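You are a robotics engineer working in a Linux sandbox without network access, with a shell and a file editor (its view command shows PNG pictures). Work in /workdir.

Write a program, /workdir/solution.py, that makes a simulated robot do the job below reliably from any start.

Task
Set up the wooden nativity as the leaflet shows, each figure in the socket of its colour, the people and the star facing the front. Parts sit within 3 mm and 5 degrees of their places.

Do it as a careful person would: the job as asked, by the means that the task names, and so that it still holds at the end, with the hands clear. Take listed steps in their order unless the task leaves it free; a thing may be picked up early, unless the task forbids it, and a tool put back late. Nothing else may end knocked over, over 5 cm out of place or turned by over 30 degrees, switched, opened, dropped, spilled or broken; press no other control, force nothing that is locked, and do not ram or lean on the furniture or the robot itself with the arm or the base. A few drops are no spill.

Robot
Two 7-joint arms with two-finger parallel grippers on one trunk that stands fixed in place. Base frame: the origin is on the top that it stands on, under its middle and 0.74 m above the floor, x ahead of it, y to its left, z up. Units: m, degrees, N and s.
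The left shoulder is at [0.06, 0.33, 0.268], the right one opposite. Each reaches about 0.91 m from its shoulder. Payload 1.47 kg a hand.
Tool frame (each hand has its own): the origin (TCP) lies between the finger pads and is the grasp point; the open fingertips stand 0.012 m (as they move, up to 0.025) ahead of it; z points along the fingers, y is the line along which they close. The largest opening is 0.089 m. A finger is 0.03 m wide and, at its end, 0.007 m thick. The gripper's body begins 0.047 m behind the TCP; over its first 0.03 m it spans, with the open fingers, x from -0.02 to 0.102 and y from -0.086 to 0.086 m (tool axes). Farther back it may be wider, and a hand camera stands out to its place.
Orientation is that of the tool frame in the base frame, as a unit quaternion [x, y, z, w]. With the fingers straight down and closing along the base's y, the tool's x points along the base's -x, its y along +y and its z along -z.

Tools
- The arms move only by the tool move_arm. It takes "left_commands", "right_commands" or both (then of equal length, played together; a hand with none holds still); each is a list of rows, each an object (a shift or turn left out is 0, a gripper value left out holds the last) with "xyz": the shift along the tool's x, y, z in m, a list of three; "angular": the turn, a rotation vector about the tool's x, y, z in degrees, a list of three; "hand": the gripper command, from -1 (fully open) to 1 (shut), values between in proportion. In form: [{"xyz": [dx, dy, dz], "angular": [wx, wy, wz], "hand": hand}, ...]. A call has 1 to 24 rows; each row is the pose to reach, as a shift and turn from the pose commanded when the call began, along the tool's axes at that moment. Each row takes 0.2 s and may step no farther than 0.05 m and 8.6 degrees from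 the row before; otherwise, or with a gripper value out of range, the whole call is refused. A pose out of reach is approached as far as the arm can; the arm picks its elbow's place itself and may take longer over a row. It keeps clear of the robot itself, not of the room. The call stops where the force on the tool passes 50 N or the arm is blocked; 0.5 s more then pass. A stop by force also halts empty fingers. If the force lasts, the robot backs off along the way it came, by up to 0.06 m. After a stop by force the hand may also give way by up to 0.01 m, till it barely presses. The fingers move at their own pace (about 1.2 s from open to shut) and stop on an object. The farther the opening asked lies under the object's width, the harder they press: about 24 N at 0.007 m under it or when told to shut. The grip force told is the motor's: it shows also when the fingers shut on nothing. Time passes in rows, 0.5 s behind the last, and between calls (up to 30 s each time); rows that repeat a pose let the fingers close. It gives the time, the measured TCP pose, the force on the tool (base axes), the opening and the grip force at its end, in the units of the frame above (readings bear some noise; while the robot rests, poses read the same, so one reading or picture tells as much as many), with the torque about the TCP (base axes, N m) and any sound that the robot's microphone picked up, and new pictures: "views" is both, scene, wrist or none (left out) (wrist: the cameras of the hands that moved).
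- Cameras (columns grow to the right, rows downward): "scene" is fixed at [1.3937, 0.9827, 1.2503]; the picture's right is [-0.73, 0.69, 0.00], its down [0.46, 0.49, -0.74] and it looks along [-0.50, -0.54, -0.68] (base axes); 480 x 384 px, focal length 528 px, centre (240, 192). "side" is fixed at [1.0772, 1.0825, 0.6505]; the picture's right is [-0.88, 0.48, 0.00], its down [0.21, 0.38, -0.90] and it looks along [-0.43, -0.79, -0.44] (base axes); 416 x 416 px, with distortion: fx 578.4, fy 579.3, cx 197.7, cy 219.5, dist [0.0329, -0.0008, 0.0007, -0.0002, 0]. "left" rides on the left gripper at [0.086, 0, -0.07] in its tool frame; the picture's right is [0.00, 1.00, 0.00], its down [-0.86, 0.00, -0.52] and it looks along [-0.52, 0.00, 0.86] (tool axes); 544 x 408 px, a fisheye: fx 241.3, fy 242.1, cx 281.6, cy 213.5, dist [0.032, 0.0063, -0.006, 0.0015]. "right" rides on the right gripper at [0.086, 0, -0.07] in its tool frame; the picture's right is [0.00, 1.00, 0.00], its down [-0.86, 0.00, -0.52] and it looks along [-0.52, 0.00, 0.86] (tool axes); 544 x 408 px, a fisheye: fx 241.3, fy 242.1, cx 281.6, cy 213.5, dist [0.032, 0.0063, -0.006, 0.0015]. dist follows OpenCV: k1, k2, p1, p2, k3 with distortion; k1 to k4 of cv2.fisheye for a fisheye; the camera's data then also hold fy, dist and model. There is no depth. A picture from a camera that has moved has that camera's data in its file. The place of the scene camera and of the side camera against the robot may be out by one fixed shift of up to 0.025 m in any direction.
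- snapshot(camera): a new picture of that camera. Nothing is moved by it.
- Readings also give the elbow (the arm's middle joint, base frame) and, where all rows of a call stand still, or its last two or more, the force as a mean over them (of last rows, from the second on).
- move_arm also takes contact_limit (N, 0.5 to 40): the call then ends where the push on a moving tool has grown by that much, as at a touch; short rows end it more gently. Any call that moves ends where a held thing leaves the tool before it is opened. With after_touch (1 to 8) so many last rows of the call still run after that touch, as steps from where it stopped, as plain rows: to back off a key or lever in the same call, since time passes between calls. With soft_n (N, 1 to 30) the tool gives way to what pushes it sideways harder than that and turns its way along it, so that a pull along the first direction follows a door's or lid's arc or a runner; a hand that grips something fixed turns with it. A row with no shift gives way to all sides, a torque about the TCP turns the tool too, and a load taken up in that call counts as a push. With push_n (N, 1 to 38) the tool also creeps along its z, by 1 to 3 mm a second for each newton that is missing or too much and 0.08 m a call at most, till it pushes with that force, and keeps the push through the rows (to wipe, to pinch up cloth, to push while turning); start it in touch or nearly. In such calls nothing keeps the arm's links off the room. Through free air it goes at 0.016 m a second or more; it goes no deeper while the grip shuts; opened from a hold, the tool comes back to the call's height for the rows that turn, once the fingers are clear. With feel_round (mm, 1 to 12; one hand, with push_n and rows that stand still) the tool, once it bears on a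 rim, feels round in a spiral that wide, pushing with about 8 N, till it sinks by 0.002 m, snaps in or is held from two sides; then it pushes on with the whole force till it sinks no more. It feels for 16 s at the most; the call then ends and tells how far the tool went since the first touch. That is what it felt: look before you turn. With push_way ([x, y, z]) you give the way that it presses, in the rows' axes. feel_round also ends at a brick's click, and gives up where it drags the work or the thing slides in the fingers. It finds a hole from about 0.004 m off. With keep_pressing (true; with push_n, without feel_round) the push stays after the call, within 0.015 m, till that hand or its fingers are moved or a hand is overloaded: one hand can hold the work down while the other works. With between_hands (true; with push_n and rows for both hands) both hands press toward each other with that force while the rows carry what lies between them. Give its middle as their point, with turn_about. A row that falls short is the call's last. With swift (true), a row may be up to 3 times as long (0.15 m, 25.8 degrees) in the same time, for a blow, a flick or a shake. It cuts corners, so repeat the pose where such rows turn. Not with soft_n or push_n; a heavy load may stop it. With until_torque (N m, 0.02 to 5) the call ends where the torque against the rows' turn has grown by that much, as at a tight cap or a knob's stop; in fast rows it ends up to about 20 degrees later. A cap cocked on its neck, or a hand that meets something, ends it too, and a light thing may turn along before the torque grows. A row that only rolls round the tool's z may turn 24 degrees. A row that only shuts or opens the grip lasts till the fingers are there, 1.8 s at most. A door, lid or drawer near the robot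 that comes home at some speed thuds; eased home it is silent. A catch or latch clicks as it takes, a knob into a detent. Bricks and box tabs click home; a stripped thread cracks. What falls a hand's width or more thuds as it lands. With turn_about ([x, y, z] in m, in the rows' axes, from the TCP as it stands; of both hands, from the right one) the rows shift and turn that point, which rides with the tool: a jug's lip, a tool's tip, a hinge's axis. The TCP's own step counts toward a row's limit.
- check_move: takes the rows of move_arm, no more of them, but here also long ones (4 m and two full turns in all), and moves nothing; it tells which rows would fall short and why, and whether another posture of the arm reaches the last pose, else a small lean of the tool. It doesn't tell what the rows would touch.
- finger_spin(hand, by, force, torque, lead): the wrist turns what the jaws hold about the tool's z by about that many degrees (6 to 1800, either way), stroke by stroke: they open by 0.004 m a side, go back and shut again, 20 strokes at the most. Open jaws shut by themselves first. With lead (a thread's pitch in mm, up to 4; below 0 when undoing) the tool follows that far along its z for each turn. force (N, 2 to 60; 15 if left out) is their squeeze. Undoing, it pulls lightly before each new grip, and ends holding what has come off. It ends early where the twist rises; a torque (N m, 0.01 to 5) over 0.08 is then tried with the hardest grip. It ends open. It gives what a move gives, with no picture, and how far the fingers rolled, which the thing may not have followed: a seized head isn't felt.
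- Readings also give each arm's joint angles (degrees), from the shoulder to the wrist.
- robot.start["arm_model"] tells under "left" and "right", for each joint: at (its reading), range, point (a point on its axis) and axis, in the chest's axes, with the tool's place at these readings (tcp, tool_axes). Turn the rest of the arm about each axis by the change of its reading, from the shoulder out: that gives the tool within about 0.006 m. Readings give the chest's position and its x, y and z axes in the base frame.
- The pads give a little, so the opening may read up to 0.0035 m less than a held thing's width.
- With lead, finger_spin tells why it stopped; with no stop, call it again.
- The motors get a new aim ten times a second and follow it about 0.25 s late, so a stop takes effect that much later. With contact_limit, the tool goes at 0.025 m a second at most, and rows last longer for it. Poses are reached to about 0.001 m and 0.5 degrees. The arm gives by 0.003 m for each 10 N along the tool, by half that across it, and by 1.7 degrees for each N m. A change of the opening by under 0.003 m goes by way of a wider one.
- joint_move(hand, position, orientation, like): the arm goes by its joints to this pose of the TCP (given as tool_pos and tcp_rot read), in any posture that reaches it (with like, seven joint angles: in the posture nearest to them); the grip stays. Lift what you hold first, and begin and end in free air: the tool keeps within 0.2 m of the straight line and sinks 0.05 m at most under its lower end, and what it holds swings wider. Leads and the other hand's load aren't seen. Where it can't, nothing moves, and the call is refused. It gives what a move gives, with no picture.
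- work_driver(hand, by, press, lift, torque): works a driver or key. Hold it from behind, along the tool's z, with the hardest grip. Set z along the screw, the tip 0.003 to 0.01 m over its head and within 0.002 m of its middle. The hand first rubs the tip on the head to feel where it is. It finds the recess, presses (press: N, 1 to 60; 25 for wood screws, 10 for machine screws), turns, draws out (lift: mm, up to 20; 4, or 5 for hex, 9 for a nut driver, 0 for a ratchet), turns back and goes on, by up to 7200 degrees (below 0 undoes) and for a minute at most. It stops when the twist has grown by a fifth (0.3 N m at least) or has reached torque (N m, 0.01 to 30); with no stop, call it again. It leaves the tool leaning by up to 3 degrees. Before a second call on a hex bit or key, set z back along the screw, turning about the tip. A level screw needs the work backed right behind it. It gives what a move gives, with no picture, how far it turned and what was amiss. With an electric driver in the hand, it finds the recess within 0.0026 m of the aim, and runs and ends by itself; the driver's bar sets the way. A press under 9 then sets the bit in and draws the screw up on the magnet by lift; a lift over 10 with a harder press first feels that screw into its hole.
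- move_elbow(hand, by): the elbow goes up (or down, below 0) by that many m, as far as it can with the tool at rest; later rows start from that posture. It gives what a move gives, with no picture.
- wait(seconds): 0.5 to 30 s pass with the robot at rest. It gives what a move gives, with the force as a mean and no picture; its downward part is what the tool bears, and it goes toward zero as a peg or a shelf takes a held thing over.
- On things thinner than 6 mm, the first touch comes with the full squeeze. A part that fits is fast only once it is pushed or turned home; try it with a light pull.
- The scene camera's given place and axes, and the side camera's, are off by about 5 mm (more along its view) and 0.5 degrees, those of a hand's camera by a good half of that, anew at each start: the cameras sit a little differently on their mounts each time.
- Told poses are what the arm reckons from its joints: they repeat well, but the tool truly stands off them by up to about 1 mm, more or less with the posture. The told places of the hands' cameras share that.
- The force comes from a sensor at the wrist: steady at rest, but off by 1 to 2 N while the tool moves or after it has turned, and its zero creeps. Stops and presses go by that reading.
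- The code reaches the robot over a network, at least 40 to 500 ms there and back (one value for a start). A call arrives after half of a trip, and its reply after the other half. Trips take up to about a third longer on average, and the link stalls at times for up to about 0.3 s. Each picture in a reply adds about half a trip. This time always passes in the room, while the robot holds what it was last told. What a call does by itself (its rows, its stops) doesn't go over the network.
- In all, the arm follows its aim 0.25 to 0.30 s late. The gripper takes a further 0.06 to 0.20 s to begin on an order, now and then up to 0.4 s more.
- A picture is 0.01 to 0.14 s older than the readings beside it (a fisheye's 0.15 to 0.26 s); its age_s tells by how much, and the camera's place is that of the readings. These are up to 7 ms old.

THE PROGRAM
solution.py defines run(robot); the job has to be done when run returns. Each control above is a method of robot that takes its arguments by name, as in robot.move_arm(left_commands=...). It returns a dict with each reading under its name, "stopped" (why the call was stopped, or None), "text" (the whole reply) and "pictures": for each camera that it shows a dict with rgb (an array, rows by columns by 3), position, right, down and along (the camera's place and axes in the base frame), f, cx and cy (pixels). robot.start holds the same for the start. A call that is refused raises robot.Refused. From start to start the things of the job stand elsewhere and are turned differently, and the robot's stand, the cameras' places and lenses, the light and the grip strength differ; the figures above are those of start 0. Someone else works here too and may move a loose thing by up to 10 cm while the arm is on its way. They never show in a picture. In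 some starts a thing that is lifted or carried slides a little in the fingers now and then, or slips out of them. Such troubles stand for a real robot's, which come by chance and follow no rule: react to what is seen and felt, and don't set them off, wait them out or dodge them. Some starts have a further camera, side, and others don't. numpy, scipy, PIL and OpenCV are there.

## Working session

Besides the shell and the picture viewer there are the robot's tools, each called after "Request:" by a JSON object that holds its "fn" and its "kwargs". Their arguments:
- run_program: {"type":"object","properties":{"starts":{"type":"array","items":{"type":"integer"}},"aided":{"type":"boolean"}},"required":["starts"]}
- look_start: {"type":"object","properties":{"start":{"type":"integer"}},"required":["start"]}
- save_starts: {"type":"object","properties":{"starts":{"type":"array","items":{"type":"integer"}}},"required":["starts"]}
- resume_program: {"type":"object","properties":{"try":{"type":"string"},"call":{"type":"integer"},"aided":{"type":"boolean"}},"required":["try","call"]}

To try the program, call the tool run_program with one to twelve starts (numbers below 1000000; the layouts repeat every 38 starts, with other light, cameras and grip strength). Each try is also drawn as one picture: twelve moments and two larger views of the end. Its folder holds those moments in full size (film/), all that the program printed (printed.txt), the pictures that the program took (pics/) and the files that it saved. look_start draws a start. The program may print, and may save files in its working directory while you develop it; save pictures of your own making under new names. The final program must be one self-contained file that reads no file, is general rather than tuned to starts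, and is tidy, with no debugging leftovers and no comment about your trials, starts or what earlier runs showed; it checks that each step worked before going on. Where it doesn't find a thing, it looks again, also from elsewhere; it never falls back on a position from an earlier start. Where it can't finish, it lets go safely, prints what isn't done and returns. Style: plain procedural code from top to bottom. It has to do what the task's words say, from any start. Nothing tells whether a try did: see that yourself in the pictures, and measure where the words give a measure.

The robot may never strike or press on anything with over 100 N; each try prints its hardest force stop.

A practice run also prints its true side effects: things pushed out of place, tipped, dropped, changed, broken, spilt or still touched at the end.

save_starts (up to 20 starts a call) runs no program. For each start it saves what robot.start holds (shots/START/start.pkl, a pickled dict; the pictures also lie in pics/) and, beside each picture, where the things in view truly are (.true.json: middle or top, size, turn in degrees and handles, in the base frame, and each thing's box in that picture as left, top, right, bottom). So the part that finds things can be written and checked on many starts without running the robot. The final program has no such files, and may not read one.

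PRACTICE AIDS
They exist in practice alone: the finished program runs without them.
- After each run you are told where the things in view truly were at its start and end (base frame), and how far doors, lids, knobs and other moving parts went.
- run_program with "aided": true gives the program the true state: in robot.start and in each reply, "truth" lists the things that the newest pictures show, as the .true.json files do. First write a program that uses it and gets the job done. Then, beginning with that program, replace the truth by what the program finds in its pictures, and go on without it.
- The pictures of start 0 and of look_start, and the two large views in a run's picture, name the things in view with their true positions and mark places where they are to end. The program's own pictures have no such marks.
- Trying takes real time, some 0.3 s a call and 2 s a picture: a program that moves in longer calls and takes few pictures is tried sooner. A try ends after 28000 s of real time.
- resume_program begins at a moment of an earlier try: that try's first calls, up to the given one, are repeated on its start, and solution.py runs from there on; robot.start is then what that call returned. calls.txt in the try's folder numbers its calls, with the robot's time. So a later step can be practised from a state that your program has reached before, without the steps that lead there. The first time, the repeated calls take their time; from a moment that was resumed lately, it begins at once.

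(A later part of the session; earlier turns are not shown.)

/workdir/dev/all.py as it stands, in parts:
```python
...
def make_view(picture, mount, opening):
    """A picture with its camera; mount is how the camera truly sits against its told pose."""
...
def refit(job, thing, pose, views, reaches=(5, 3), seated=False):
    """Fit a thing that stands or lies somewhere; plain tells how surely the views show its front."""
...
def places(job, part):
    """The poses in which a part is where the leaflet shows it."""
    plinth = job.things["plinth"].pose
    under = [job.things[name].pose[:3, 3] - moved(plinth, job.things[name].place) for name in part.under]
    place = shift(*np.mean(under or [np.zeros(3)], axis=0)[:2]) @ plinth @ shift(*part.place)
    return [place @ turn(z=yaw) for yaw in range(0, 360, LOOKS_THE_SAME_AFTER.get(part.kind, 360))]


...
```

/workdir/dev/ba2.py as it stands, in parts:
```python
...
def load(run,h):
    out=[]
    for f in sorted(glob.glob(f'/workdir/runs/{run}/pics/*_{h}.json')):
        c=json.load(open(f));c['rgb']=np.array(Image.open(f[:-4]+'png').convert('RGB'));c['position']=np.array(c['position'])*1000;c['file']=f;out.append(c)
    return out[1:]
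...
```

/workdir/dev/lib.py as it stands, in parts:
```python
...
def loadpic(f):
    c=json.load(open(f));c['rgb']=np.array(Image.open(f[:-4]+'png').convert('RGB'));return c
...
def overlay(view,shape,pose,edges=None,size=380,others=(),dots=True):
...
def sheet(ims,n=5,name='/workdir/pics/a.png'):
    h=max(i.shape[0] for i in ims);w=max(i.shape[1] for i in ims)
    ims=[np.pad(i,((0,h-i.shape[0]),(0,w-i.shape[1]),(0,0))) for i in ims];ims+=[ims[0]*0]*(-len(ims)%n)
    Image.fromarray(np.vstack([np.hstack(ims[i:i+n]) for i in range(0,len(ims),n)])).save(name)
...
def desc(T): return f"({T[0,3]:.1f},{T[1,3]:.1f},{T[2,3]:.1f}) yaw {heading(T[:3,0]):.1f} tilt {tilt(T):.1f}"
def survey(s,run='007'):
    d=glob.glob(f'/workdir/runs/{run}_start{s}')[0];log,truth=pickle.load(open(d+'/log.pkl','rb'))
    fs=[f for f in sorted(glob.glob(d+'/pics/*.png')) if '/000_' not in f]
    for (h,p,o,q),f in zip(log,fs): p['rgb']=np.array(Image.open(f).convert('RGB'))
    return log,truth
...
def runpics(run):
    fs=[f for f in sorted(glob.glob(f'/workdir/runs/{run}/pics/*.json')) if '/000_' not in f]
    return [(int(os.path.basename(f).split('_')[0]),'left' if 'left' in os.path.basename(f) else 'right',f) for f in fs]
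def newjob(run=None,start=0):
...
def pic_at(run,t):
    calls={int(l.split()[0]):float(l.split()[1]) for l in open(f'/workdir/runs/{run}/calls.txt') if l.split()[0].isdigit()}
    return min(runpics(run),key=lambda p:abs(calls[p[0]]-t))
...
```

```bash
cd /workdir && cat src/70_plan.py src/80_work.py; cat dev/lib.py
```

```text
# ---------------------------------------------------------------- choosing grips

# Where each kind can be pinched: the point, how far the fingertips go past it, the width there,
# the sides that the hand's camera may be on, and how much less good that grip is.
ALL_ROUND, ACROSS_X, ACROSS_Y = range(0, 360, 15), (90, 270), (0, 180)
PINCHES = {
    **{name: [((0, 0, 28), 10, 24.2, ALL_ROUND, 0)] for name in PEOPLE},
    **{name: [((x, 0, 32), 10, 14, ACROSS_Y, 0)] for name, x in (("ox", -1), ("donkey", 1), ("llama", 1))},
    "manger": [((0, 0, 23), 7, 24, ACROSS_X, 0), ((0, 0, 23), 7, 38, ACROSS_Y, 0.5)],
    "baby": [((0, 0, 9.3), 3, 16, ACROSS_X, 0), ((0, 0, 9.3), 3, 30, ACROSS_Y, 3)],
    "fence": [((0, 0, 48), 12, 8, ACROSS_Y, 0)],
    "wall": [((0, 0, 84), 16, 8, ACROSS_Y, 0)],
    "post": [((0, 0, 76), 14, 16, ALL_ROUND, 0)],
    "gable": [((0, 0, 28), 12, 14, ACROSS_Y, 0)],
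    "star": [((0, 0, 29), 7, 5, ACROSS_Y, 0)]}
ABOVE = 65
DETOUR = 3
SCOOP = Record(depth=16, slope=36, lift=36, wide=28, narrow=13)


def about(point, rotation):
    return shift(*point) @ turn(*rotation) @ shift(*-np.asarray(point))


@functools.cache
def grips_of(kind):
    """The ways to hold a kind of part: the tool's pose in the part's frame, the width, and a cost."""
    if kind == "roof":
        return roof_grips()
    grips = []
    for point, depth, width, sides, cost in PINCHES[kind]:
        for side, lean, aside, share in itertools.product(sides, range(-180, 180, 15), (0, -8, 8), (1, 0.5)):
            pose = tool_pose(point, side, lean) @ shift(aside, 0, share * depth - fingertip(width))
            grips.append(Record(pose=pose, width=width, cost=cost + abs(aside) / 8 + 2 * (1 - share)))
    return grips


def roof_grips():
    """The roof is wider than the hand opens, so it is pinched by its rim, with the hand lying flat."""
    spots, grips = np.mgrid[-97.5:98, -46.5:47, :1].reshape(3, -1).T, []
    for angle, aside in itertools.product(range(0, 360, 15), range(-98, 99, 7)):
        ahead, across = bearing(angle), bearing(angle + 90)
        reaches = spots[abs(spots @ across - aside) < 15] @ ahead
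        area = (reaches < reaches.min(initial=200) + SCOOP.depth).sum()
        if area > 220:
            rim = (reaches.min() - 0.5) * ahead + aside * across
            for way in (1, -1):
                pose = shift(*rim + 3 * UP + (SCOOP.depth - fingertip(6)) * ahead)
                pose[:3, :3] = np.c_[way * across, way * UP, ahead]
                grips.append(Record(pose=pose, width=6, cost=abs(aside) / 25 + (480 - area) / 120, rim=rim,
                                    length=(spots @ ahead).max() - reaches.min()))
    return grips


def way_in(part, pose, grip):
    """The poses of the tool, each with its opening, that lead into a grip on a part in this pose."""
    tool = pose @ grip.pose
    if part.kind != "roof":
        return [(shift(z=height) @ tool, grip.width + 9) for height in (ABOVE, 40, 20, 0)]
    if pose[2, 3] > 60:
        return [(tool @ shift(z=-back), SCOOP.narrow) for back in (40, 20, 0)]
    # Near the table the hand has to slope: one finger goes under the rim and tips the roof up.
    ahead = unit(grip.pose[:3, 2] * (1, 1, 0))
    axis, steps = np.cross(UP, ahead), []
    for share, under in ((0, 2), (0.33, 0), (0.67, 0), (1, 0)):
        opening = SCOOP.wide + share ** 2 * (SCOOP.narrow - SCOOP.wide)
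        tipped = about(grip.rim + grip.length * ahead, axis * share * np.degrees(SCOOP.lift / (grip.length + 15)))
        sloped = about(grip.rim, axis * (1 - share) * SCOOP.slope)
        steps.append((pose @ tipped @ sloped @ shift(z=(opening - 6) / 2 - under) @ grip.pose, opening))
    outside = steps[0][0] @ shift(z=-35)
    return [(shift(z=30) @ outside, SCOOP.wide), (outside, SCOOP.wide)] + steps


def lifted(part, pose, grip):
    """The tool's pose with the part held clear above this pose."""
    return shift(z=40 if part.kind == "roof" else ABOVE) @ way_in(part, pose, grip)[-1][0]


def effort(arm, tools):
    """How awkward poses of the tool are for an arm; infinite where they are out of its reach."""
    lean = np.degrees(np.arccos(np.clip(-tools[..., 2, 2], -1, 1)))
    spans = tools[..., :3, 3] - arm.points[1]
    backwards = -(unit(spans * (1, 1, 0)) * tools[..., :3, 0]).sum(-1)
    reach = stretch(arm, tools)
    cost = lean / 20 + abs(spans[..., 1]) / 400 + np.maximum(backwards + 0.3, 0) + np.maximum(reach - 590, 0) / 15
    return np.where(reach < 640, cost, np.inf)


def crowding(part, pose, grip, room):
    """How tight it is for the hand on its way into a grip; infinite where it would touch."""
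    own = Record(cloud=moved(pose, part.shape.cloud), slabs=[])
    floor, least = own.cloud[:, 2].min() * (own.cloud[:, 2].min() < 10), 8
    for tool, opening in way_in(part, pose, grip)[::-1]:
        boxes = hand_boxes(opening)
        apart, above = box_clearance(tool, boxes, room)
        beside, height = box_clearance(tool, boxes, own)
        if apart < 1.5 or min(above, height - floor) < 1 or (beside < 2 and part.kind != "roof"):
            return np.inf
        least = min(least, apart)
    return (8 - least) / 2


def tool_path(part, pose, grip):
    return [tool for tool, _ in way_in(part, pose, grip)] + [lifted(part, pose, grip)]


def first_move(job, part, goals, stands):
    """The first move of the easiest way to one of some goals, directly or by way of one stand.

    costs holds, for each pose, what each arm's grips cost there.  These begin as guesses, and only
    those on the way that looks easiest are worked out, till that way has no guess left in it.
    """
    room, poses, grips = surroundings(job, part), [part.pose] + goals + stands, grips_of(part.kind)
    tools = (shift(z=ABOVE) @ poses)[:, None] @ np.array([grip.pose for grip in grips])
    costs = np.where(tools[..., 2, 2] < (0.1 if part.kind == "roof" else -0.45),
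                     [grip.cost / 2 + 1 for grip in grips], np.inf)
    costs += np.array([gap(part.pose, pose)[1] / 180 for pose in poses])[:, None]
    costs = np.hstack([costs + effort(arm, tools) for arm in job.arms.values()])
    ends = 1 + len(goals)
    useful = np.isfinite(costs[:ends]).any(0)
    choices = list(itertools.compress(itertools.product(job.arms.values(), grips), useful))
    costs, known = costs[:, useful], set()
    while choices:
        last, goal = costs[1:ends].min(0), 1 + costs[1:ends].argmin(0)
        choice, total = (costs[0] + last).argmin(), (costs[0] + last).min()
        way = [(0, choice), (goal[choice], choice)]
        if stands and total > costs[0].min() + last.min() + DETOUR:
            there, onward = costs[0] + costs[ends:], costs[ends:] + last
            totals = there.min(1) + onward.min(1) + DETOUR
            if totals.min() < total:
                stand, total = totals.argmin(), totals.min()
                choice, second = there[stand].argmin(), onward[stand].argmin()
                way = [(0, choice), (goal[second], second), (ends + stand, second), (ends + stand, choice)]
        if total == np.inf:
            break
        if known.issuperset(way):
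            (arm, grip), end = choices[choice], way[-1][0]
            job.info = len(known), total, [crowding(part, poses[p], choices[c][1], room) for p, c in way]  #D
            return Record(arm=arm, grip=grip, goal=poses[end], number=end - 1)
        pose, choice = next(step for step in way if step not in known)
        known.add((pose, choice))
        arm, grip = choices[choice]
        costs[pose, choice] += crowding(part, poses[pose], grip, room) - 1
        if costs[pose, choice] < np.inf and best_posture(arm, tool_path(part, poses[pose], grip), room) is None:
            costs[pose, choice] = np.inf
    return None


def free_stands(job, part):
    """Free poses in which a part can be left for a while; the roof has to jut out over an edge."""
    room, plinth = surroundings(job, part), job.things["plinth"].pose
    spots, step = list(moved(plinth, FREE_SPOTS)) + job.vacated, 45
    if part.kind == "roof":
        spots, step = np.r_[moved(plinth, PLINTH_EDGE_SPOTS), moved(job.things["rack"].pose, RACK_SPOTS)], 15
    poses = [shift(*spot) @ turn(z=yaw) for spot in spots for yaw in range(0, 360, step)]
    gaps = [box_clearance(pose, load_box(part.shape), room) for pose in poses]
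    return [pose for pose, (apart, above) in zip(poses, gaps) if apart > 8 and above > -2]


def plan_for(job, part):
    """How to take a part to its place, or else to where it can be gripped anew."""
    goals = places(job, part)
    plan = first_move(job, part, goals, free_stands(job, part))
    if not plan:
        raise RuntimeError("there is no grip for it")
    plan.final = plan.number < len(goals)
    return plan


# ---------------------------------------------------------------- handling the parts

def mind_neighbours(job, part, view):
    """Check that the loose things round a part are still where they were."""
    for other in job.parts:
        if (other is not part and other.pose is not None and not on_plinth(job, other.pose)
                and gap(other.pose, part.pose)[0] < 170 + other.shape.radius):
            found = fit(other.shape, other.pose, [view], (2, 2, 0.01, 0, 0, 0.01), in_the_way(job, other))
            if found.count > 60 and found.support < 0.25:
                note(job, "  neighbour", other.name, found.support, found.count)  #D
                found = search(job, other, [view], around(other.pose, 150))
                other.pose = found.pose if found else other.pose


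def pick_up(job, part, plan):
    arm, grip = plan.arm, plan.grip
    make_way(job, arm)
    travel(job, arm, tool_path(part, part.pose, grip))
    set_fingers(job, arm, way_in(part, part.pose, grip)[0][1])
    view = look(job, arm)
    if on_plinth(job, part.pose):
        see_plinth(job, view)
    found = see_again(job, part, [view])
    if not found or gap(found.pose, part.pose)[0] > 6:
        raise RuntimeError("it is no longer where it was")
    if part.kind in PEOPLE or part.kind == "post":
        part.pose = shift(*found.pose[:3, 3] - part.pose[:3, 3]) @ part.pose
    elif gap(found.pose, part.pose)[1] < 15:
        part.pose = found.pose
    mind_neighbours(job, part, view)
    if crowding(part, part.pose, grip, surroundings(job, part)) == np.inf:
        raise RuntimeError("the way to it is no longer free")

    steps = way_in(part, part.pose, grip)
    settle_at(job, arm, steps[0][0])
    for opening, stage in itertools.groupby(steps[1:], key=lambda step: step[1]):
        tools = [tool for tool, _ in stage]
        if glide(job, arm, tools, 5, opening, contact_limit=5) and gap(arm.tool, tools[-1])[0] > 2.5:
            raise RuntimeError("the fingers met something")
    note(job, "  at grip", (inverse(steps[-1][0]) @ arm.tool)[:3, 3], turn_between(steps[-1][0], arm.tool))  #D
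    set_fingers(job, arm, 0)
    note(job, "  shut", arm.opening, arm.force)  #D
    if not grip.width - 4 < arm.opening < grip.width + 3:
        set_fingers(job, arm, steps[0][1])
        raise RuntimeError("the fingers did not get hold of it")
    hold = grip.pose if part.kind == "roof" else inverse(part.pose) @ arm.tool
    arm.load, arm.grip = part, Record(**{**vars(grip), "pose": hold})
    clear = lifted(part, part.pose, grip)
    if glide(job, arm, [between(arm.tool, clear, 0.3)], 7) or glide(job, arm, [clear], 15):
        raise RuntimeError("it did not come up")
    note(job, "  lifted", arm.opening, arm.force)  #D


def see_load(job, arm):
    """Measure the plinth and the held part in one picture, and note how the part sits in the fingers."""
    part = arm.load
    if arm.opening < arm.grip.width - 4:
        raise RuntimeError("it has slipped out")
    if part.kind == "roof":
        view = look_at(job, part.pose[:3, 3], heading(job.arms[OTHER[arm.hand]].points[0] * (8, 1, 0)), 210)
        plays = [(3, 3, 3, 3, 3, 3), (8, 3, 8, 3, 12, 3)]
    else:
        view = look(job, arm)
        plays = [(1.5, 0.5, 0.5, 0.5, 1.5, 0.5), (5, 0.5, 5, 0.7, 12, 0.7)]
    see_plinth(job, view)
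    pads, others = arm.tool @ shift(z=15), in_the_way(job, part)
    firm = fit(part.shape, part.pose, [view], plays[0], others, pads, (5, 3, 2))
    slid = fit(part.shape, part.pose, [view], plays[1], others, pads, (14, 8, 4, 2))
    note(job, "  held", firm.change, firm.support, round(firm.count), "| slid", slid.change, slid.support)  #D
    found = slid if slid.support > firm.support + 0.06 else firm
    if found.support > 0.4:
        part.pose, arm.grip.pose = found.pose, inverse(found.pose) @ arm.tool
    return view


def put_down(job, part, plan):
    arm = plan.arm

    def goal():
        return places(job, part)[plan.number] if plan.final else plan.goal

    def over(height, aside=(0, 0)):
        return shift(*aside, height) @ goal() @ arm.grip.pose

    for _ in range(3):
        travel(job, arm, tool_path(part, goal(), arm.grip)[::-1])
        see_load(job, arm)
        if gap(arm.tool, lifted(part, goal(), arm.grip))[0] < 15:
            break
    depth = part.depth if plan.final else 0
    if glide(job, arm, [lifted(part, goal(), arm.grip), over(depth + 8)], 5, contact_limit=5):
        raise RuntimeError("it met something")
    for attempt, aside in enumerate([(0, 0)] * 3 + list(ring(0, 0, 1, 6)) + list(ring(0, 0, 2, 10))):
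        if attempt < 3:
            see_load(job, arm)
        if attempt:
            glide(job, arm, [shift(z=3) @ arm.tool])
        settle_at(job, arm, over(depth + 3, aside))
        glide(job, arm, [over(-0.3, aside)], 1.2, contact_limit=4)
        height = part.pose[2, 3] - goal()[2, 3]
        note(job, "  insert", attempt, "height", height, arm.force)  #D
        if height < max(depth - 3, 2):
            break
    else:
        raise RuntimeError("it does not go in")
    if height > 1.5:
        glide(job, arm, [shift(z=-height) @ arm.tool], 1.2, contact_limit=6)
        note(job, "  pushed on", part.pose[2, 3] - goal()[2, 3], arm.force)  #D
    let_go(job, arm, goal())


def let_go(job, arm, pose):
    """Open the fingers round a part that has been set down in this pose, and draw them away."""
    part = arm.load
    steps = way_in(part, part.pose, arm.grip)[::-1]
    arm.load, part.pose = None, pose
    set_fingers(job, arm, steps[0][1])
    for opening, stage in itertools.groupby(steps[1:], key=lambda step: step[1]):
        glide(job, arm, [tool for tool, _ in stage], 11, opening)


def back_off(job):
    """After a mishap: get the hands clear, with nothing in them."""
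    for arm in job.arms.values():
        if arm.load and arm.opening < arm.grip.width - 4:
            arm.load = None
        if arm.tool[2, 3] < 120:
            glide(job, arm, [shift(z=130 - arm.tool[2, 3]) @ arm.tool], 11)
        if arm.load:
            raise SystemError("still holding")


def is_in_place(job, part):
    distance, angle = off_its_place(job, part)
    note(job, "  off", part.name, distance, angle)  #D
    return distance < 2.2 and angle < 3


def set_up(job, part):
    """Bring a part to its place and see that it is there; tell whether that worked."""
    for attempt in range(8):
        try:
            note(job, "=====", part.name, attempt)  #D
            if attempt or part.kind in MARKED or part.pose is None:
                locate(job, part)
            if is_in_place(job, part):
                return True
            plan = plan_for(job, part)
            note(job, "  plan", plan.arm.hand, "final" if plan.final else "VIA", plan.grip.pose[:3, 3], plan.grip.pose[:3, 2], plan.grip.pose[:3, 0], job.info[0], job.info[1], np.array(job.info[2]))  #D
            pick_up(job, part, plan)
            put_down(job, part, plan)
        except (RuntimeError, job.robot.Refused) as trouble:
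            note(job, "  TROUBLE", part.name, trouble)  #D
            print(f"{part.name}: {trouble}")
            back_off(job)
    return False


def run(robot):
    job = Record(robot=robot, arms={hand: make_arm(robot.start, hand) for hand in HANDS}, things={},
                 parts=[], vacated=[], shapes=all_shapes(), random=np.random.default_rng(0))
    take_readings(job, robot.start)
    for name, kind, place, depth, under in STEPS:
        part = add_thing(job, name, kind, 28 if kind == "roof" else 8)
        part.place, part.depth, part.under = place, depth, under
        job.parts.append(part)
    survey(job)
    import pickle  #D
    pickle.dump(({n: t.pose for n, t in job.things.items()}, {h: a.mount for h, a in job.arms.items()}), open("survey.pkl", "wb"))  #D
    if SURVEY_ONLY: return  #D
    for part in job.parts:
        if not set_up(job, part):
            print("Not done:", part.name)
import os;os.environ["OPENBLAS_NUM_THREADS"]="1"
import glob,json,pickle,time,sys
from PIL import Image
exec(compile(''.join(open(f).read() for f in sorted(glob.glob('/workdir/src/*.py'))),'/workdir/dev/all.py','exec'))
open('/workdir/dev/all.py','w').write(''.join(open(f).read() for f in sorted(glob.glob('/workdir/src/*.py'))))
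np.set_printoptions(precision=2,suppress=True,linewidth=200)
def loadpic(f):
    c=json.load(open(f));c['rgb']=np.array(Image.open(f[:-4]+'png').convert('RGB'));return c
def V(run,h):
    d=pickle.load(open('/workdir/dev/cal.pkl','rb'))[run[4:],h]
    return [make_view(loadpic(f),shift(*d[:3])@turn(*d[3:]),88.8) for f in sorted(glob.glob(f'/workdir/runs/{run}/pics/*_{h}.json'))[1:]]
def overlay(view,shape,pose,edges=None,size=380,others=(),dots=True):
    px=project(view,moved(pose,shape.cloud));px=np.clip(px,0,[544,408]);c=(px.min(0)+px.max(0))/2;r=(px.max(0)-px.min(0)).max()/2+7;s=size/2/r
    M=np.array([[-s,0,size/2+s*c[0]],[0,-s,size/2+s*c[1]]])
    im=cv2.warpAffine((view.rgb**.75*255).astype('u1'),M,(size,size),flags=cv2.INTER_CUBIC)
    if edges is None: edges=expected_edges(view,shape,pose,others);edges.trust=np.ones(len(edges.points))
    if dots:
      for p,t,w in zip(project(view,moved(pose,edges.points)),edges.trust,edges.weights):
        q=M@[*p,1];cv2.circle(im,(int(round(q[0])),int(round(q[1]))),1,((0,255,0) if w==1 else (0,255,255)) if t>.5 else (255,0,255),-1)
    return im
def sheet(ims,n=5,name='/workdir/pics/a.png'):
    h=max(i.shape[0] for i in ims);w=max(i.shape[1] for i in ims)
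    ims=[np.pad(i,((0,h-i.shape[0]),(0,w-i.shape[1]),(0,0))) for i in ims];ims+=[ims[0]*0]*(-len(ims)%n)
    Image.fromarray(np.vstack([np.hstack(ims[i:i+n]) for i in range(0,len(ims),n)])).save(name)
def P(x,y,z,yaw): return shift(x,y,z)@turn(z=yaw)
def desc(T): return f"({T[0,3]:.1f},{T[1,3]:.1f},{T[2,3]:.1f}) yaw {heading(T[:3,0]):.1f} tilt {tilt(T):.1f}"
def survey(s,run='007'):
    d=glob.glob(f'/workdir/runs/{run}_start{s}')[0];log,truth=pickle.load(open(d+'/log.pkl','rb'))
    fs=[f for f in sorted(glob.glob(d+'/pics/*.png')) if '/000_' not in f]
    for (h,p,o,q),f in zip(log,fs): p['rgb']=np.array(Image.open(f).convert('RGB'))
    return log,truth
NAMES={'nativity plinth':'plinth','painted back wall':'wall','little fence':'fence','stable post':'post','straw roof':'roof','flowered gable':'gable','gilt star':'star'}
def true_poses(truth):
    out=[]
    for t in truth:
        k=NAMES.get(t['name'],t['name'].replace(' figure',''));T=P(t['centre'][0]*1000,t['centre'][1]*1000,t['foot_top_z'][0]*1000,t['yaw'])
        if k=='llama':T=T@shift(-1.5)
        if k=='angel':T=T@shift(0,-.7)
        if not any(k==a and gap(T,b)[0]<5 for a,b in out): out.append((k,T))
    return out
def runpics(run):
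    fs=[f for f in sorted(glob.glob(f'/workdir/runs/{run}/pics/*.json')) if '/000_' not in f]
    return [(int(os.path.basename(f).split('_')[0]),'left' if 'left' in os.path.basename(f) else 'right',f) for f in fs]
def newjob(run=None,start=0):
    st=pickle.load(open(f'/workdir/shots/{start%38}/start.pkl','rb'))
    job=Record(robot=None,arms={h:make_arm(st,h) for h in HANDS},things={},parts=[],vacated=[],shapes=SH(),random=np.random.default_rng(0));take_readings(job,st)
    for name,kind,place,depth,under in STEPS:
        p=add_thing(job,name,kind,28 if kind=='roof' else 8);p.place,p.depth,p.under=place,depth,under;job.parts.append(p)
    for n in('plinth','leaflet','rack'):add_thing(job,n,n,0)
    if run:
        poses,m=pickle.load(open(f'/workdir/runs/{run}/survey.pkl','rb'))
        for n,T in poses.items(): job.things[n].pose=T
        for h in HANDS: job.arms[h].mount=m[h]
    return job
SH=functools.cache(all_shapes)
def layout(s):
    job=newjob('008_start0',s);tr=[]
    for f in glob.glob(f'/workdir/shots/{s}/pics/*.true.json'):
        d=json.load(open(f));tr+=d if isinstance(d,list) else d['things']
    tp=dict(true_poses([t for t in tr if 'centre' in t and 'foot_top_z' in t]))
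    if 'roof' not in tp: return
    job.things['plinth'].pose=tp['plinth'];roof=job.things['roof'];roof.pose=tp['roof'];job.things['rack'].pose=shift(z=-28)@tp['roof']
    yaw=heading(tp['plinth'][:3,0]);half=95 if abs(yaw-90)<45 else 160
    job.things['leaflet'].pose=P(min(tp['plinth'][0,3]-half-40,330),tp['plinth'][1,3],0,90)
    for k in('gable','star'): job.things[k].pose=tp.get(k)
    for p in job.parts[:11]: p.pose=places(job,p)[0]
    for p in job.parts[14:]: p.pose=tp.get(p.kind)
    return job,roof,yaw
def pic_at(run,t):
    calls={int(l.split()[0]):float(l.split()[1]) for l in open(f'/workdir/runs/{run}/calls.txt') if l.split()[0].isdigit()}
    return min(runpics(run),key=lambda p:abs(calls[p[0]]-t))
def view_at(run,t,opening=30):
    c,h,f=pic_at(run,t);m=pickle.load(open(f'/workdir/runs/{run}/survey.pkl','rb'))[1][h]
    return make_view(loadpic(f),m,opening)
```

```bash
cd /workdir && ls; ls runs; ls runs/009_start7 | head -20; ls runs/009_start7/pics | head; head -30 runs/009_start7/calls.txt | cut -c1-200; ls dev
```

```text
__pycache__
cam.py
dev
lg.sh
mk.sh
pics
runs
shots
solution.py
src
start0
tr.py
003_start0
004_start0
005_start0
005_start38
006_start0
007_start1
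007_start16
007_start2
007_start20
007_start3
007_start4
007_start5
007_start8
008_start0
008_start1
008_start10
008_start2
008_start20
008_start26
008_start3
008_start7
009_start0
009_start1
009_start20
009_start7
010_start7
011_start7
calls.txt
film
film.png
log.txt
pics
printed.txt
solution.py
survey.pkl
000_left.json
000_left.png
000_right.json
000_right.png
000_scene.json
000_scene.png
000_side.json
000_side.png
002_left.json
002_left.png
1 4.2 s joint_move
2 4.3 s snapshot
3 6.0 s joint_move
4 6.1 s snapshot
5 9.8 s joint_move
6 10.0 s snapshot
7 11.7 s joint_move
8 11.8 s snapshot
9 17.8 s joint_move
10 20.5 s joint_move
11 20.6 s snapshot
12 23.0 s joint_move
13 23.1 s snapshot
14 24.6 s joint_move
15 24.7 s snapshot
16 27.4 s joint_move
17 27.6 s snapshot
18 29.7 s joint_move
19 29.9 s snapshot
20 32.0 s joint_move
21 32.1 s snapshot
22 33.5 s joint_move
23 33.7 s snapshot
24 36.0 s joint_move
25 36.1 s snapshot
26 39.1 s joint_move
27 39.3 s snapshot
28 41.5 s joint_move
29 45.8 s joint_move
30 45.9 s snapshot
all.py
ba.py
ba2.py
base0.py
cal.pkl
colours.pkl
lib.py
log.txt
mounts.pkl
plinth_ba.py
survey_main.py
t1.py
t2.py
t3.py
t4.py
t5.py
t6.py
t7.py
t8.py
t9.py
tp.py
tq.py
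tune.py
view.py
```

```bash
cd /workdir && python3 - <<'E'
s=open('dev/lib.py').read()
i=s.index('def pic_at')
s=s[:i]+'''def pic_at(run,t):
    ts=[float(l.split()[1]) for l in open(f'/workdir/runs/{run}/calls.txt') if l.split()[0].isdigit() and 'snapshot' in l]
    ps=sorted(runpics(run));ts=ts[-len(ps):]
    return ps[int(np.argmin(abs(np.array(ts)-t)))]
def view_at(run,t,opening=30):
    c,h,f=pic_at(run,t);m=pickle.load(open(f'/workdir/runs/{run}/survey.pkl','rb'))[1][h]
    return make_view(loadpic(f),m,opening)
def raw(view,box=None,z=1):
    im=(view.rgb**.75*255).astype('u1')[::-1,::-1]
    if box: im=im[box[1]:box[3],box[0]:box[2]]
    return cv2.resize(im,None,fx=z,fy=z,interpolation=cv2.INTER_CUBIC)
'''
open('dev/lib.py','w').write(s)
E
for r in 009_start7 009_start0 009_start1; do grep -c snapshot runs/$r/calls.txt; ls runs/$r/pics/*.png | grep -vc /000_; done
cat > dev/a.py <<'E'
exec(open('/workdir/dev/lib.py').read())
L=[('009_start7',682.7),('009_start1',377.2),('009_start0',261),('009_start7',200.9),('009_start7',116),('009_start7',673)]
sheet([raw(view_at(r,t)) for r,t in L],3)
E
timeout 100 python3 dev/a.py
```

```text
92
92
33
33
206
206
```

View /workdir/pics/a.png

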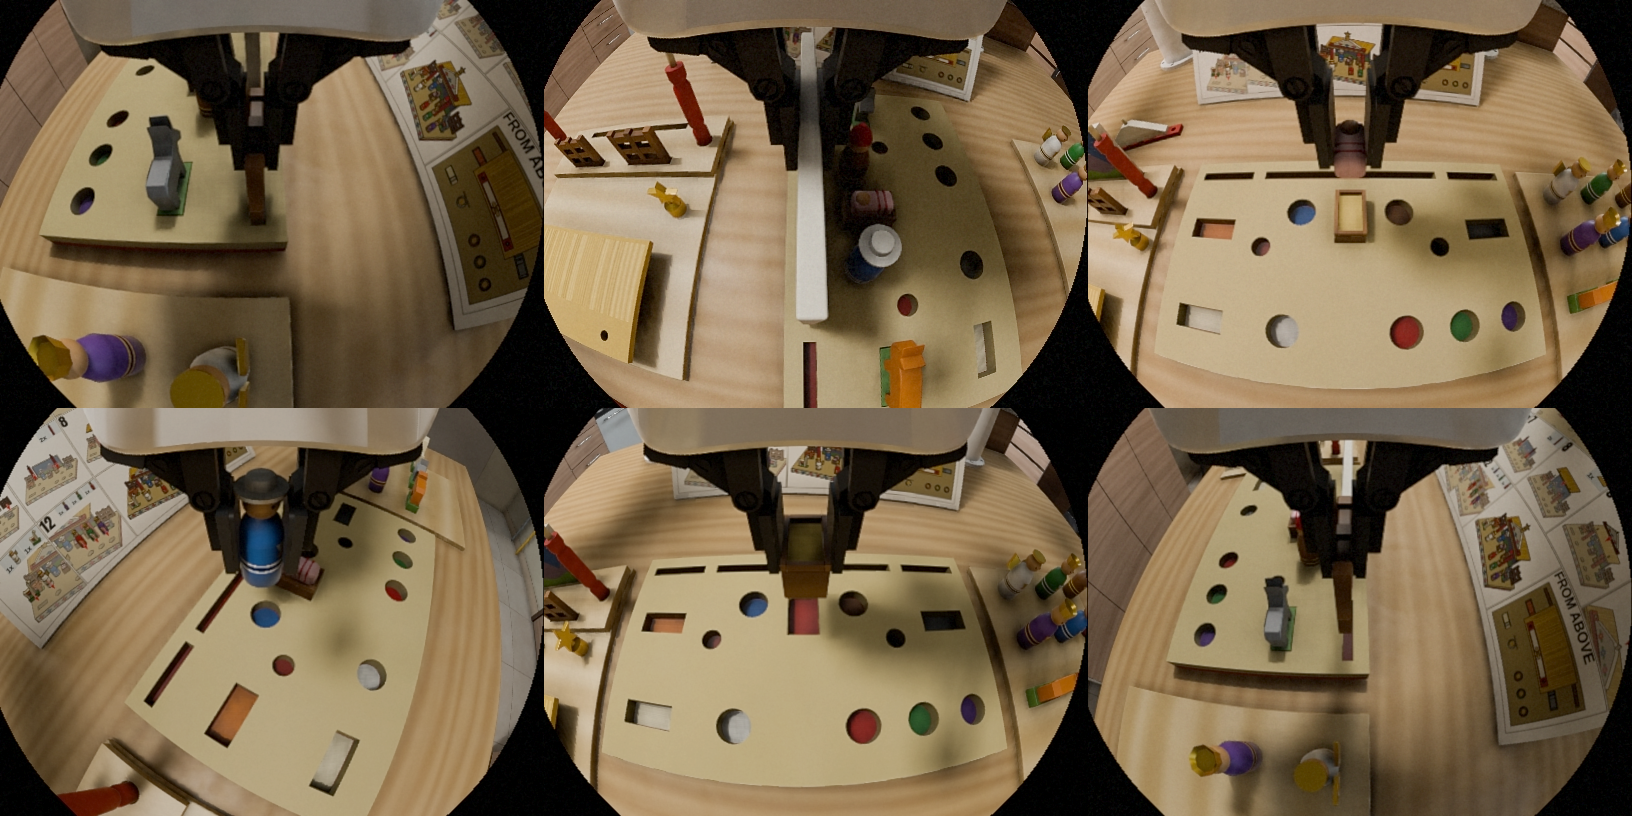

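```bash
cd /workdir && for r in 009_start7 009_start1 009_start20; do echo $r; grep -a "see mother\|see father\|= mother\|= father\|held" runs/$r/log.txt | sed 's/  */ /g; s/\[ /[/g' | cut -c1-150 | head -34; done | head -110
```

```text
009_start7
 116.0 held [0.55 0.13 0.23 -0.18 0.61 0.49] 0.59 167 | slid [0.65 0.1 0.13 -0.2 0.71 0.65] 0.6
 119.9 held [-0.52 -0.42 -0. 0.21 -0.3 -0.05] 0.51 169 | slid [-0.54 -0.39 0.04 0.29 -0.35 -0.03] 0.52
 155.6 held [0.86 0.75 -0.34 -0.18 -0.08 0.09] 0.55 90 | slid [3.22 0.45 -2.89 -0.18 0.05 0.03] 0.56
 159.7 held [-0.1 0.25 -0.61 -0.05 -0.35 -0.04] 0.47 89 | slid [1.77 0.32 -2.73 -0.09 -0.64 -0.04] 0.52
 170.7 ===== mother 0
 172.7 see mother [0.74 -0.84 -0. ] [0. 0. -1.5] sup 0.58 170 plain 4.43
 176.1 see mother [-0.23 -0.03 -0. ] [0. -0. -1.14] sup 0.61 326 plain 6.58
 181.9 see mother [0.2 0.04 0. ] [0. -0. 3.84] sup 0.62 479 plain 12.34
 185.6 see mother [-0.46 0.24 -0. ] [-0. -0. 125.72] sup 0.66 184 plain 0.01
 200.9 held [-0.17 0.56 -0.41 0.18 -0.28 -0.01] 0.74 193 | slid [0.21 0.56 -0.88 0.19 -0.62 -0. ] 0.73
 204.2 held [0.18 0.54 -0.09 -0.07 -0.38 0.02] 0.72 193 | slid [0.24 0.54 -0.15 -0.08 -0.42 0.06] 0.73
 215.4 ===== mother 1
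 217.5 see mother [-0.2 0.14 -0.66] [0.09 -0.2 -1.61] sup 0.53 149 plain 3.79
 222.6 see mother [0.38 -0.61 0.69] [-0.21 0.33 -5.7 ] sup 0.51 323 plain 6.74
 228.6 see mother [-0.12 0.36 0.6 ] [0.41 -0.2 -0.52] sup 0.52 508 plain 12.15
 235.6 see mother [0.27 -0.19 -1.43] [0.43 0.85 -111.86] sup 0.55 162 plain 0.01
 249.5 held [-0.65 0.43 -0.05 0.49 -0.28 0.01] 0.67 185 | slid [-0.68 0.43 -0.01 0.53 -0.26 0.01] 0.67
 252.7 held [-0.04 0.03 -0.19 0.08 0.22 0.01] 0.6 186 | slid [0.22 0.06 -0.49 0.07 0. -0.01] 0.6
 259.3 held [0.21 0.1 -0.07 -0. -0.16 -0.01] 0.39 160 | slid [0.4 0.13 -0.31 0.02 -0.37 -0. ] 0.39
 266.9 held [0.4 0.15 -0.01 -0.09 -0.3 -0.01] 0.49 158 | slid [0.5 0.17 -0.14 -0.11 -0.41 -0.01] 0.49
 279.0 ===== mother 2
 281.6 see mother [-0.45 0.38 -0.72] [-0.01 -0.23 6.89] sup 0.51 155 plain 4.12
 285.7 see mother [0.81 -0.41 0.88] [-0.47 -0.04 -3. ] sup 0.63 349 plain 6.46
 293.0 see mother [-0.13 0.83 -0.27] [0.43 0. 0.24] sup 0.67 552 plain 8.78
 300.8 see mother [-0.08 -0.37 -0.52] [0.96 0.84 -67.78] sup 0.51 171 plain 0.04
 314.4 held [-1.17 0.41 -0.22 0.29 0.12 0. ] 0.65 182 | slid [-1.07 0.39 -0.33 0.34 0.02 0.03] 0.65
 317.5 held [-0.08 -0.1 -0.07 0.2 -0.17 0. ] 0.61 181 | slid [0.09 -0.08 -0.27 0.19 -0.32 0.01] 0.61
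 328.5 ===== mother 3
 331.1 see mother [-0.37 0.5 -1.13] [0.1 -0.57 3.17] sup 0.5 156 plain 3.9
 334.7 see mother [0.23 -0.2 1.57] [-0.14 0.4 -3.56] sup 0.52 294 plain 7.5
 341.2 see mother [0.24 0.39 -0.3 ] [0.43 0.04 3.43] sup 0.62 488 plain 11.09
 349.3 see mother [-0.06 -0.31 -0.35] [0.31 0.71 -64.6 ] sup 0.51 165 plain 0.1
 362.8 held [-0.63 -0.54 0.05 0.04 -0.22 -0. ] 0.65 188 | slid [-0.61 -0.56 0.01 0.06 -0.24 0.02] 0.66
 365.9 held [0.27 0.31 -0.05 0.21 -0.16 0. ] 0.6 186 | slid [0.39 0.32 -0.19 0.24 -0.28 0.02] 0.6
009_start1
 108.2 held [-0.92 -1.34 0.47 0.2 -0.83 0.1 ] 0.66 151 | slid [-1.22 -1.36 0.82 0.29 -0.98 0.17] 0.66
 111.2 held [-0.62 -0.6 0.39 0.12 -0.17 0.06] 0.77 151 | slid [-0.82 -0.61 0.61 0.16 -0.29 0.1 ] 0.77
 117.6 held [0.37 -0. -0.28 0.14 0.42 0.05] 0.68 128 | slid [0.97 0.06 -0.91 0.37 0.87 0.12] 0.68
 152.8 held [-0.99 0.91 -0.61 -0.15 -0.96 0.08] 0.67 91 | slid [0.27 1.17 -1.96 -0.36 -0.97 0.23] 0.71
 155.9 held [0.56 0.7 -0.43 -0.16 0.55 0.1 ] 0.69 86 | slid [1.63 0.73 -1.61 -0.36 1.01 0.26] 0.7
 166.3 ===== mother 0
 169.7 see mother [-0.3 0.12 -0. ] [0. -0. -7.12] sup 0.62 180 plain 4.79
 172.9 see mother [0.46 -0.14 0. ] [0. -0. 0.31] sup 0.61 336 plain 7.06
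 178.4 see mother [0.11 0.16 0. ] [0. -0. 1.84] sup 0.62 495 plain 12.76
 182.1 see mother [-0.27 0.07 -0. ] [-0. -0. 131.06] sup 0.7 195 plain 0.09
 198.0 held [0.44 1.07 0.05 0.31 -0.37 0.05] 0.7 189 | slid [0.46 1.03 0.03 0.39 -0.4 0.06] 0.7
 200.9 held [0.06 0.19 -0.02 -0.13 -0.08 0.01] 0.65 185 | slid [0.19 0.18 -0.18 -0.14 -0.16 0.01] 0.65
 211.3 ===== mother 1
 215.6 see mother [0.35 -0.26 0.32] [-0.12 0.12 -1.02] sup 0.63 211 plain 11.26
 215.6 ===== father 0
 219.2 see father [-0.05 -0.98 -0. ] [0. 0. -2.81] sup 0.7 202 plain 20.82
 223.3 see father [-0.01 0.91 -0. ] [0. -0. 73.59] sup 0.7 169 plain 0.68
 239.9 held [0.37 0.35 0.09 0.15 -0.34 0.08] 0.72 166 | slid [0.54 0.39 -0.12 0.21 -0.42 0.18] 0.73
 242.9 held [-0.14 0.15 -0.14 -0.17 0.13 0.05] 0.61 163 | slid [-0.26 0.13 0.02 -0.19 0.21 0.07] 0.6
 253.2 ===== father 1
 256.0 see father [0.38 -0.3 0.32] [-0.55 0.01 2.33] sup 0.63 174 plain 19.25
 278.8 held [1. -0.87 0.1 0.64 0.26 -0.19] 0.59 80 | slid [3.13 -0.69 -2.95 0.78 -0.08 -0.13] 0.62
 281.7 held [-0.34 -0.33 -0.57 -0.06 -0.07 0.08] 0.56 76 | slid [-1.54 -0.68 -2.49 -0.04 14.66 0.42] 0.47
 287.6 held [0.18 0.01 -0.1 0.14 2.2 -0.03] 0.62 70 | slid [-0.34 0.03 0. 0.18 3.47 -0.04] 0.62
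 325.9 held [1.14 -0.59 -0.37 0.29 -0.43 -0.31] 0.7 81 | slid [1.85 -0.52 -0.95 0.38 -1.42 -0.45] 0.72
 328.8 held [-0.12 0.23 -0.08 -0.11 0.86 0.1 ] 0.65 78 | slid [-0.41 0.2 0.02 -0.17 1.78 0.11] 0.63
 334.6 held [-0.63 0.01 0.09 0.09 0.61 -0.2 ] 0.51 72 | slid [0.62 0.01 -0.84 0.14 1.17 -0.29] 0.52
 374.4 held [-0.44 -0.21 1.18 0.12 -0.34 0.31] 0.77 106 | slid [-1. -0.26 4.02 -0.03 1.08 0.37] 0.81
 377.2 held [-0.66 -0.06 0.09 -0.01 -1.29 -0.04] 0.84 104 | slid [-0.68 -0.06 0.21 -0. -1.23 -0.04] 0.84
 856.2 held [-1.55 0.45 -0.1 -0.23 -0.19 0.18] 0.75 80 | slid [-1.56 0.4 -0.11 -0.22 -0.12 0.31] 0.74
 859.1 held [0.03 -0.23 0.51 -0.16 0.93 -0.13] 0.56 81 | slid [0.03 -0.18 -3.08 0.2 10.22 -0.21] 0.61
 892.0 held [-2.05 -0.16 -0.08 -0.05 -1.8 -0.06] 0.71 78 | slid [0.8 -0.08 -5.48 -0.01 -2.93 -0.07] 0.69
 895.0 held [-0.19 0.11 -0.17 -0.26 2.22 0.04] 0.38 80 | slid [0.03 0.08 -0.48 -0.27 2.55 0.08] 0.38
009_start20
 110.3 held [-0.33 -0.47 1.12 0.04 -0.23 0.05] 0.68 172 | slid [-0.55 -0.45 1.37 0.14 -0.07 0.16] 0.69
 113.3 held [-1.01 0.56 0.38 -0.02 -0.24 -0.18] 0.58 173 | slid [7.71 -1.76 -8.1 0.34 6.49 -0.63] 0.5
 119.6 held [0.25 0.01 -0.32 -0.03 0.17 0.04] 0.58 137 | slid [0.26 0.07 -0.33 -0.05 0.04 -0.25] 0.62
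 127.3 held [0.67 0. -0.26 0.04 0.27 0. ] 0.54 136 | slid [1.95 -0.17 -1.49 0.07 1.02 0.05] 0.54
 160.8 held [-0.19 0.52 -0.67 -0.18 -1.66 0.09] 0.65 102 | slid [0.44 0.62 -1.34 -0.17 -1.74 0.1 ] 0.66
 164.0 held [0.44 0.3 -0.04 -0.03 -0.18 0.02] 0.66 101 | slid [0.55 0.3 -0.16 -0.04 -0.2 0.03] 0.68
 169.9 held [-0.28 -0.01 -0.1 0.03 -0.1 -0.01] 0.67 102 | slid [-0.2 -0.03 -0.2 0.09 -0.03 0.05] 0.66
 184.6 ===== mother 0
 186.8 see mother [0.73 0.85 -0. ] [0. 0. 5.74] sup 0.63 176 plain 4.57
 190.2 see mother [-0.44 -0.49 -0. ] [0. 0. 0.27] sup 0.55 345 plain 6.24
 195.8 see mother [-0.01 -0.15 -0. ] [0. 0. 2.81] sup 0.57 500 plain 10.26
 201.5 see mother [-0.48 -0.23 -0. ] [-0. 0. -145.39] sup 0.63 196 plain 0.11
 217.7 held [0.83 -0.08 -0.08 0.16 -0.57 0. ] 0.78 167 | slid [1.13 -0.07 -0.44 0.16 -0.84 -0.04] 0.78
 220.7 held [0.12 0.05 -0.17 -0.05 -0.01 0.02] 0.78 168 | slid [0.36 0.04 -0.46 0.02 -0.22 -0. ] 0.77
 231.6 ===== mother 1
 235.3 see mother [0.43 0.96 -0.57] [0.14 -0.08 -4.43] sup 0.79 237 plain 46.96
 240.6 see mother [-0.54 -0.5 0.55] [0.21 0.39 -40.62] sup 0.64 174 plain 0.46
 253.4 held [-0.1 0.29 -0.31 0.12 -0.49 0.01] 0.8 167 | slid [0.44 0.31 -0.96 0.15 -0.95 -0. ] 0.81
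 256.5 held [-0.14 0.12 -0.41 0.01 -0.13 0.01] 0.79 165 | slid [0.48 0.13 -1.15 0.04 -0.62 -0.02] 0.8
 267.0 ===== mother 2
 271.1 see mother [0.72 0.39 -0.35] [0.26 -0.06 -0.02] sup 0.8 237 plain 47.59
 271.1 ===== father 0
 276.9 see father [0.29 0.38 -0. ] [0. 0. 2.86] sup 0.68 202 plain 18.5
 281.0 see father [0.1 -0.24 -0. ] [-0. 0. -129.79] sup 0.67 166 plain 0.41
 296.8 held [0.42 -0.49 0.36 0.06 -0.25 -0.1 ] 0.81 161 | slid [0.2 -0.49 0.65 0.07 -0.1 -0.16] 0.8
 299.8 held [0.27 0.3 0.21 -0.02 0.08 -0.09] 0.8 158 | slid [0.05 0.29 0.5 -0. 0.3 -0.13] 0.8
 307.2 held [-0.33 -0.22 0.29 -0.04 0.12 -0.1 ] 0.76 133 | slid [-0.68 -0.23 0.76 -0.05 0.48 -0.14] 0.77
 314.3 held [-0.55 -0.12 0.15 -0.09 0.15 -0.05] 0.78 126 | slid [-0.89 -0.13 0.57 -0.09 0.46 -0.07] 0.76
 325.6 ===== father 1
 328.5 see father [0.53 0.22 0.25] [0.65 -0.06 -0.51] sup 0.63 179 plain 17.92
 349.7 held [1.45 0.75 -0.56 0.01 -1.49 0.11] 0.8 83 | slid [1.8 0.72 -0.9 0.02 -1.92 0.24] 0.8
 352.7 held [0.26 0.14 -0.24 0.08 -0.04 -0.1 ] 0.7 82 | slid [0.4 0.16 -0.39 0.12 -0.25 -0.16] 0.7
 358.6 held [0.24 -0.05 -0.1 0.15 0.32 -0.05] 0.71 88 | slid [0.33 -0.06 -0.23 0.27 0.3 -0.05] 0.7
 395.2 held [1.29 -0.12 0.27 0.06 -0.26 -0.06] 0.63 71 | slid [0.5 -0.12 1.41 0.05 0.02 -0.11] 0.63
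```

```bash
cd /workdir && cat > dev/a.py <<'E'
exec(open('/workdir/dev/lib.py').read())
ims=[]
for r,s,t,n,placed in [('009_start7',7,172.7,'mother',0),('009_start7',7,217.5,'mother',1),('009_start20',20,235.3,'mother',1),('009_start1',1,219.2,'father',0),('009_start20',20,328.5,'father',1)]:
    job=newjob(r,s);p=job.things[n];v=view_at(r,t)
    if placed: p.pose=places(job,p)[0]
    f=refit(job,p,p.pose,[v]);print(desc(f.pose),f.support,f.plain,np.sqrt(np.diag(f.doubt)))
    ims+=[overlay(v,p.shape,f.pose,f.sights[0][1],size=360),overlay(v,p.shape,f.pose,f.sights[0][1],dots=False,size=360)]
sheet(ims[0::2]+ims[1::2],5)
E
timeout 100 python3 dev/a.py
```

```text
(513.1,269.1,8.0) yaw 89.7 tilt 0.0 0.584715182636697 4.429135662483082 [0.14 0.12 0.   0.   0.   2.4 ]
(472.5,-76.6,8.0) yaw 87.8 tilt 0.0 0.5277746086225916 3.644740044273267 [0.15 0.13 0.   0.   0.   2.29]
(503.9,63.2,8.0) yaw -10.3 tilt 0.0 0.7258178233135173 48.206407294494724 [0.07 0.1  0.   0.   0.   0.96]
(445.9,442.9,8.0) yaw 89.8 tilt 0.0 0.6977801335008659 20.817895856007375 [0.09 0.08 0.   0.   0.   1.33]
(586.4,54.3,8.0) yaw -7.4 tilt 0.0 0.6465800572583602 19.30737263107295 [0.08 0.09 0.   0.   0.   1.49]
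```

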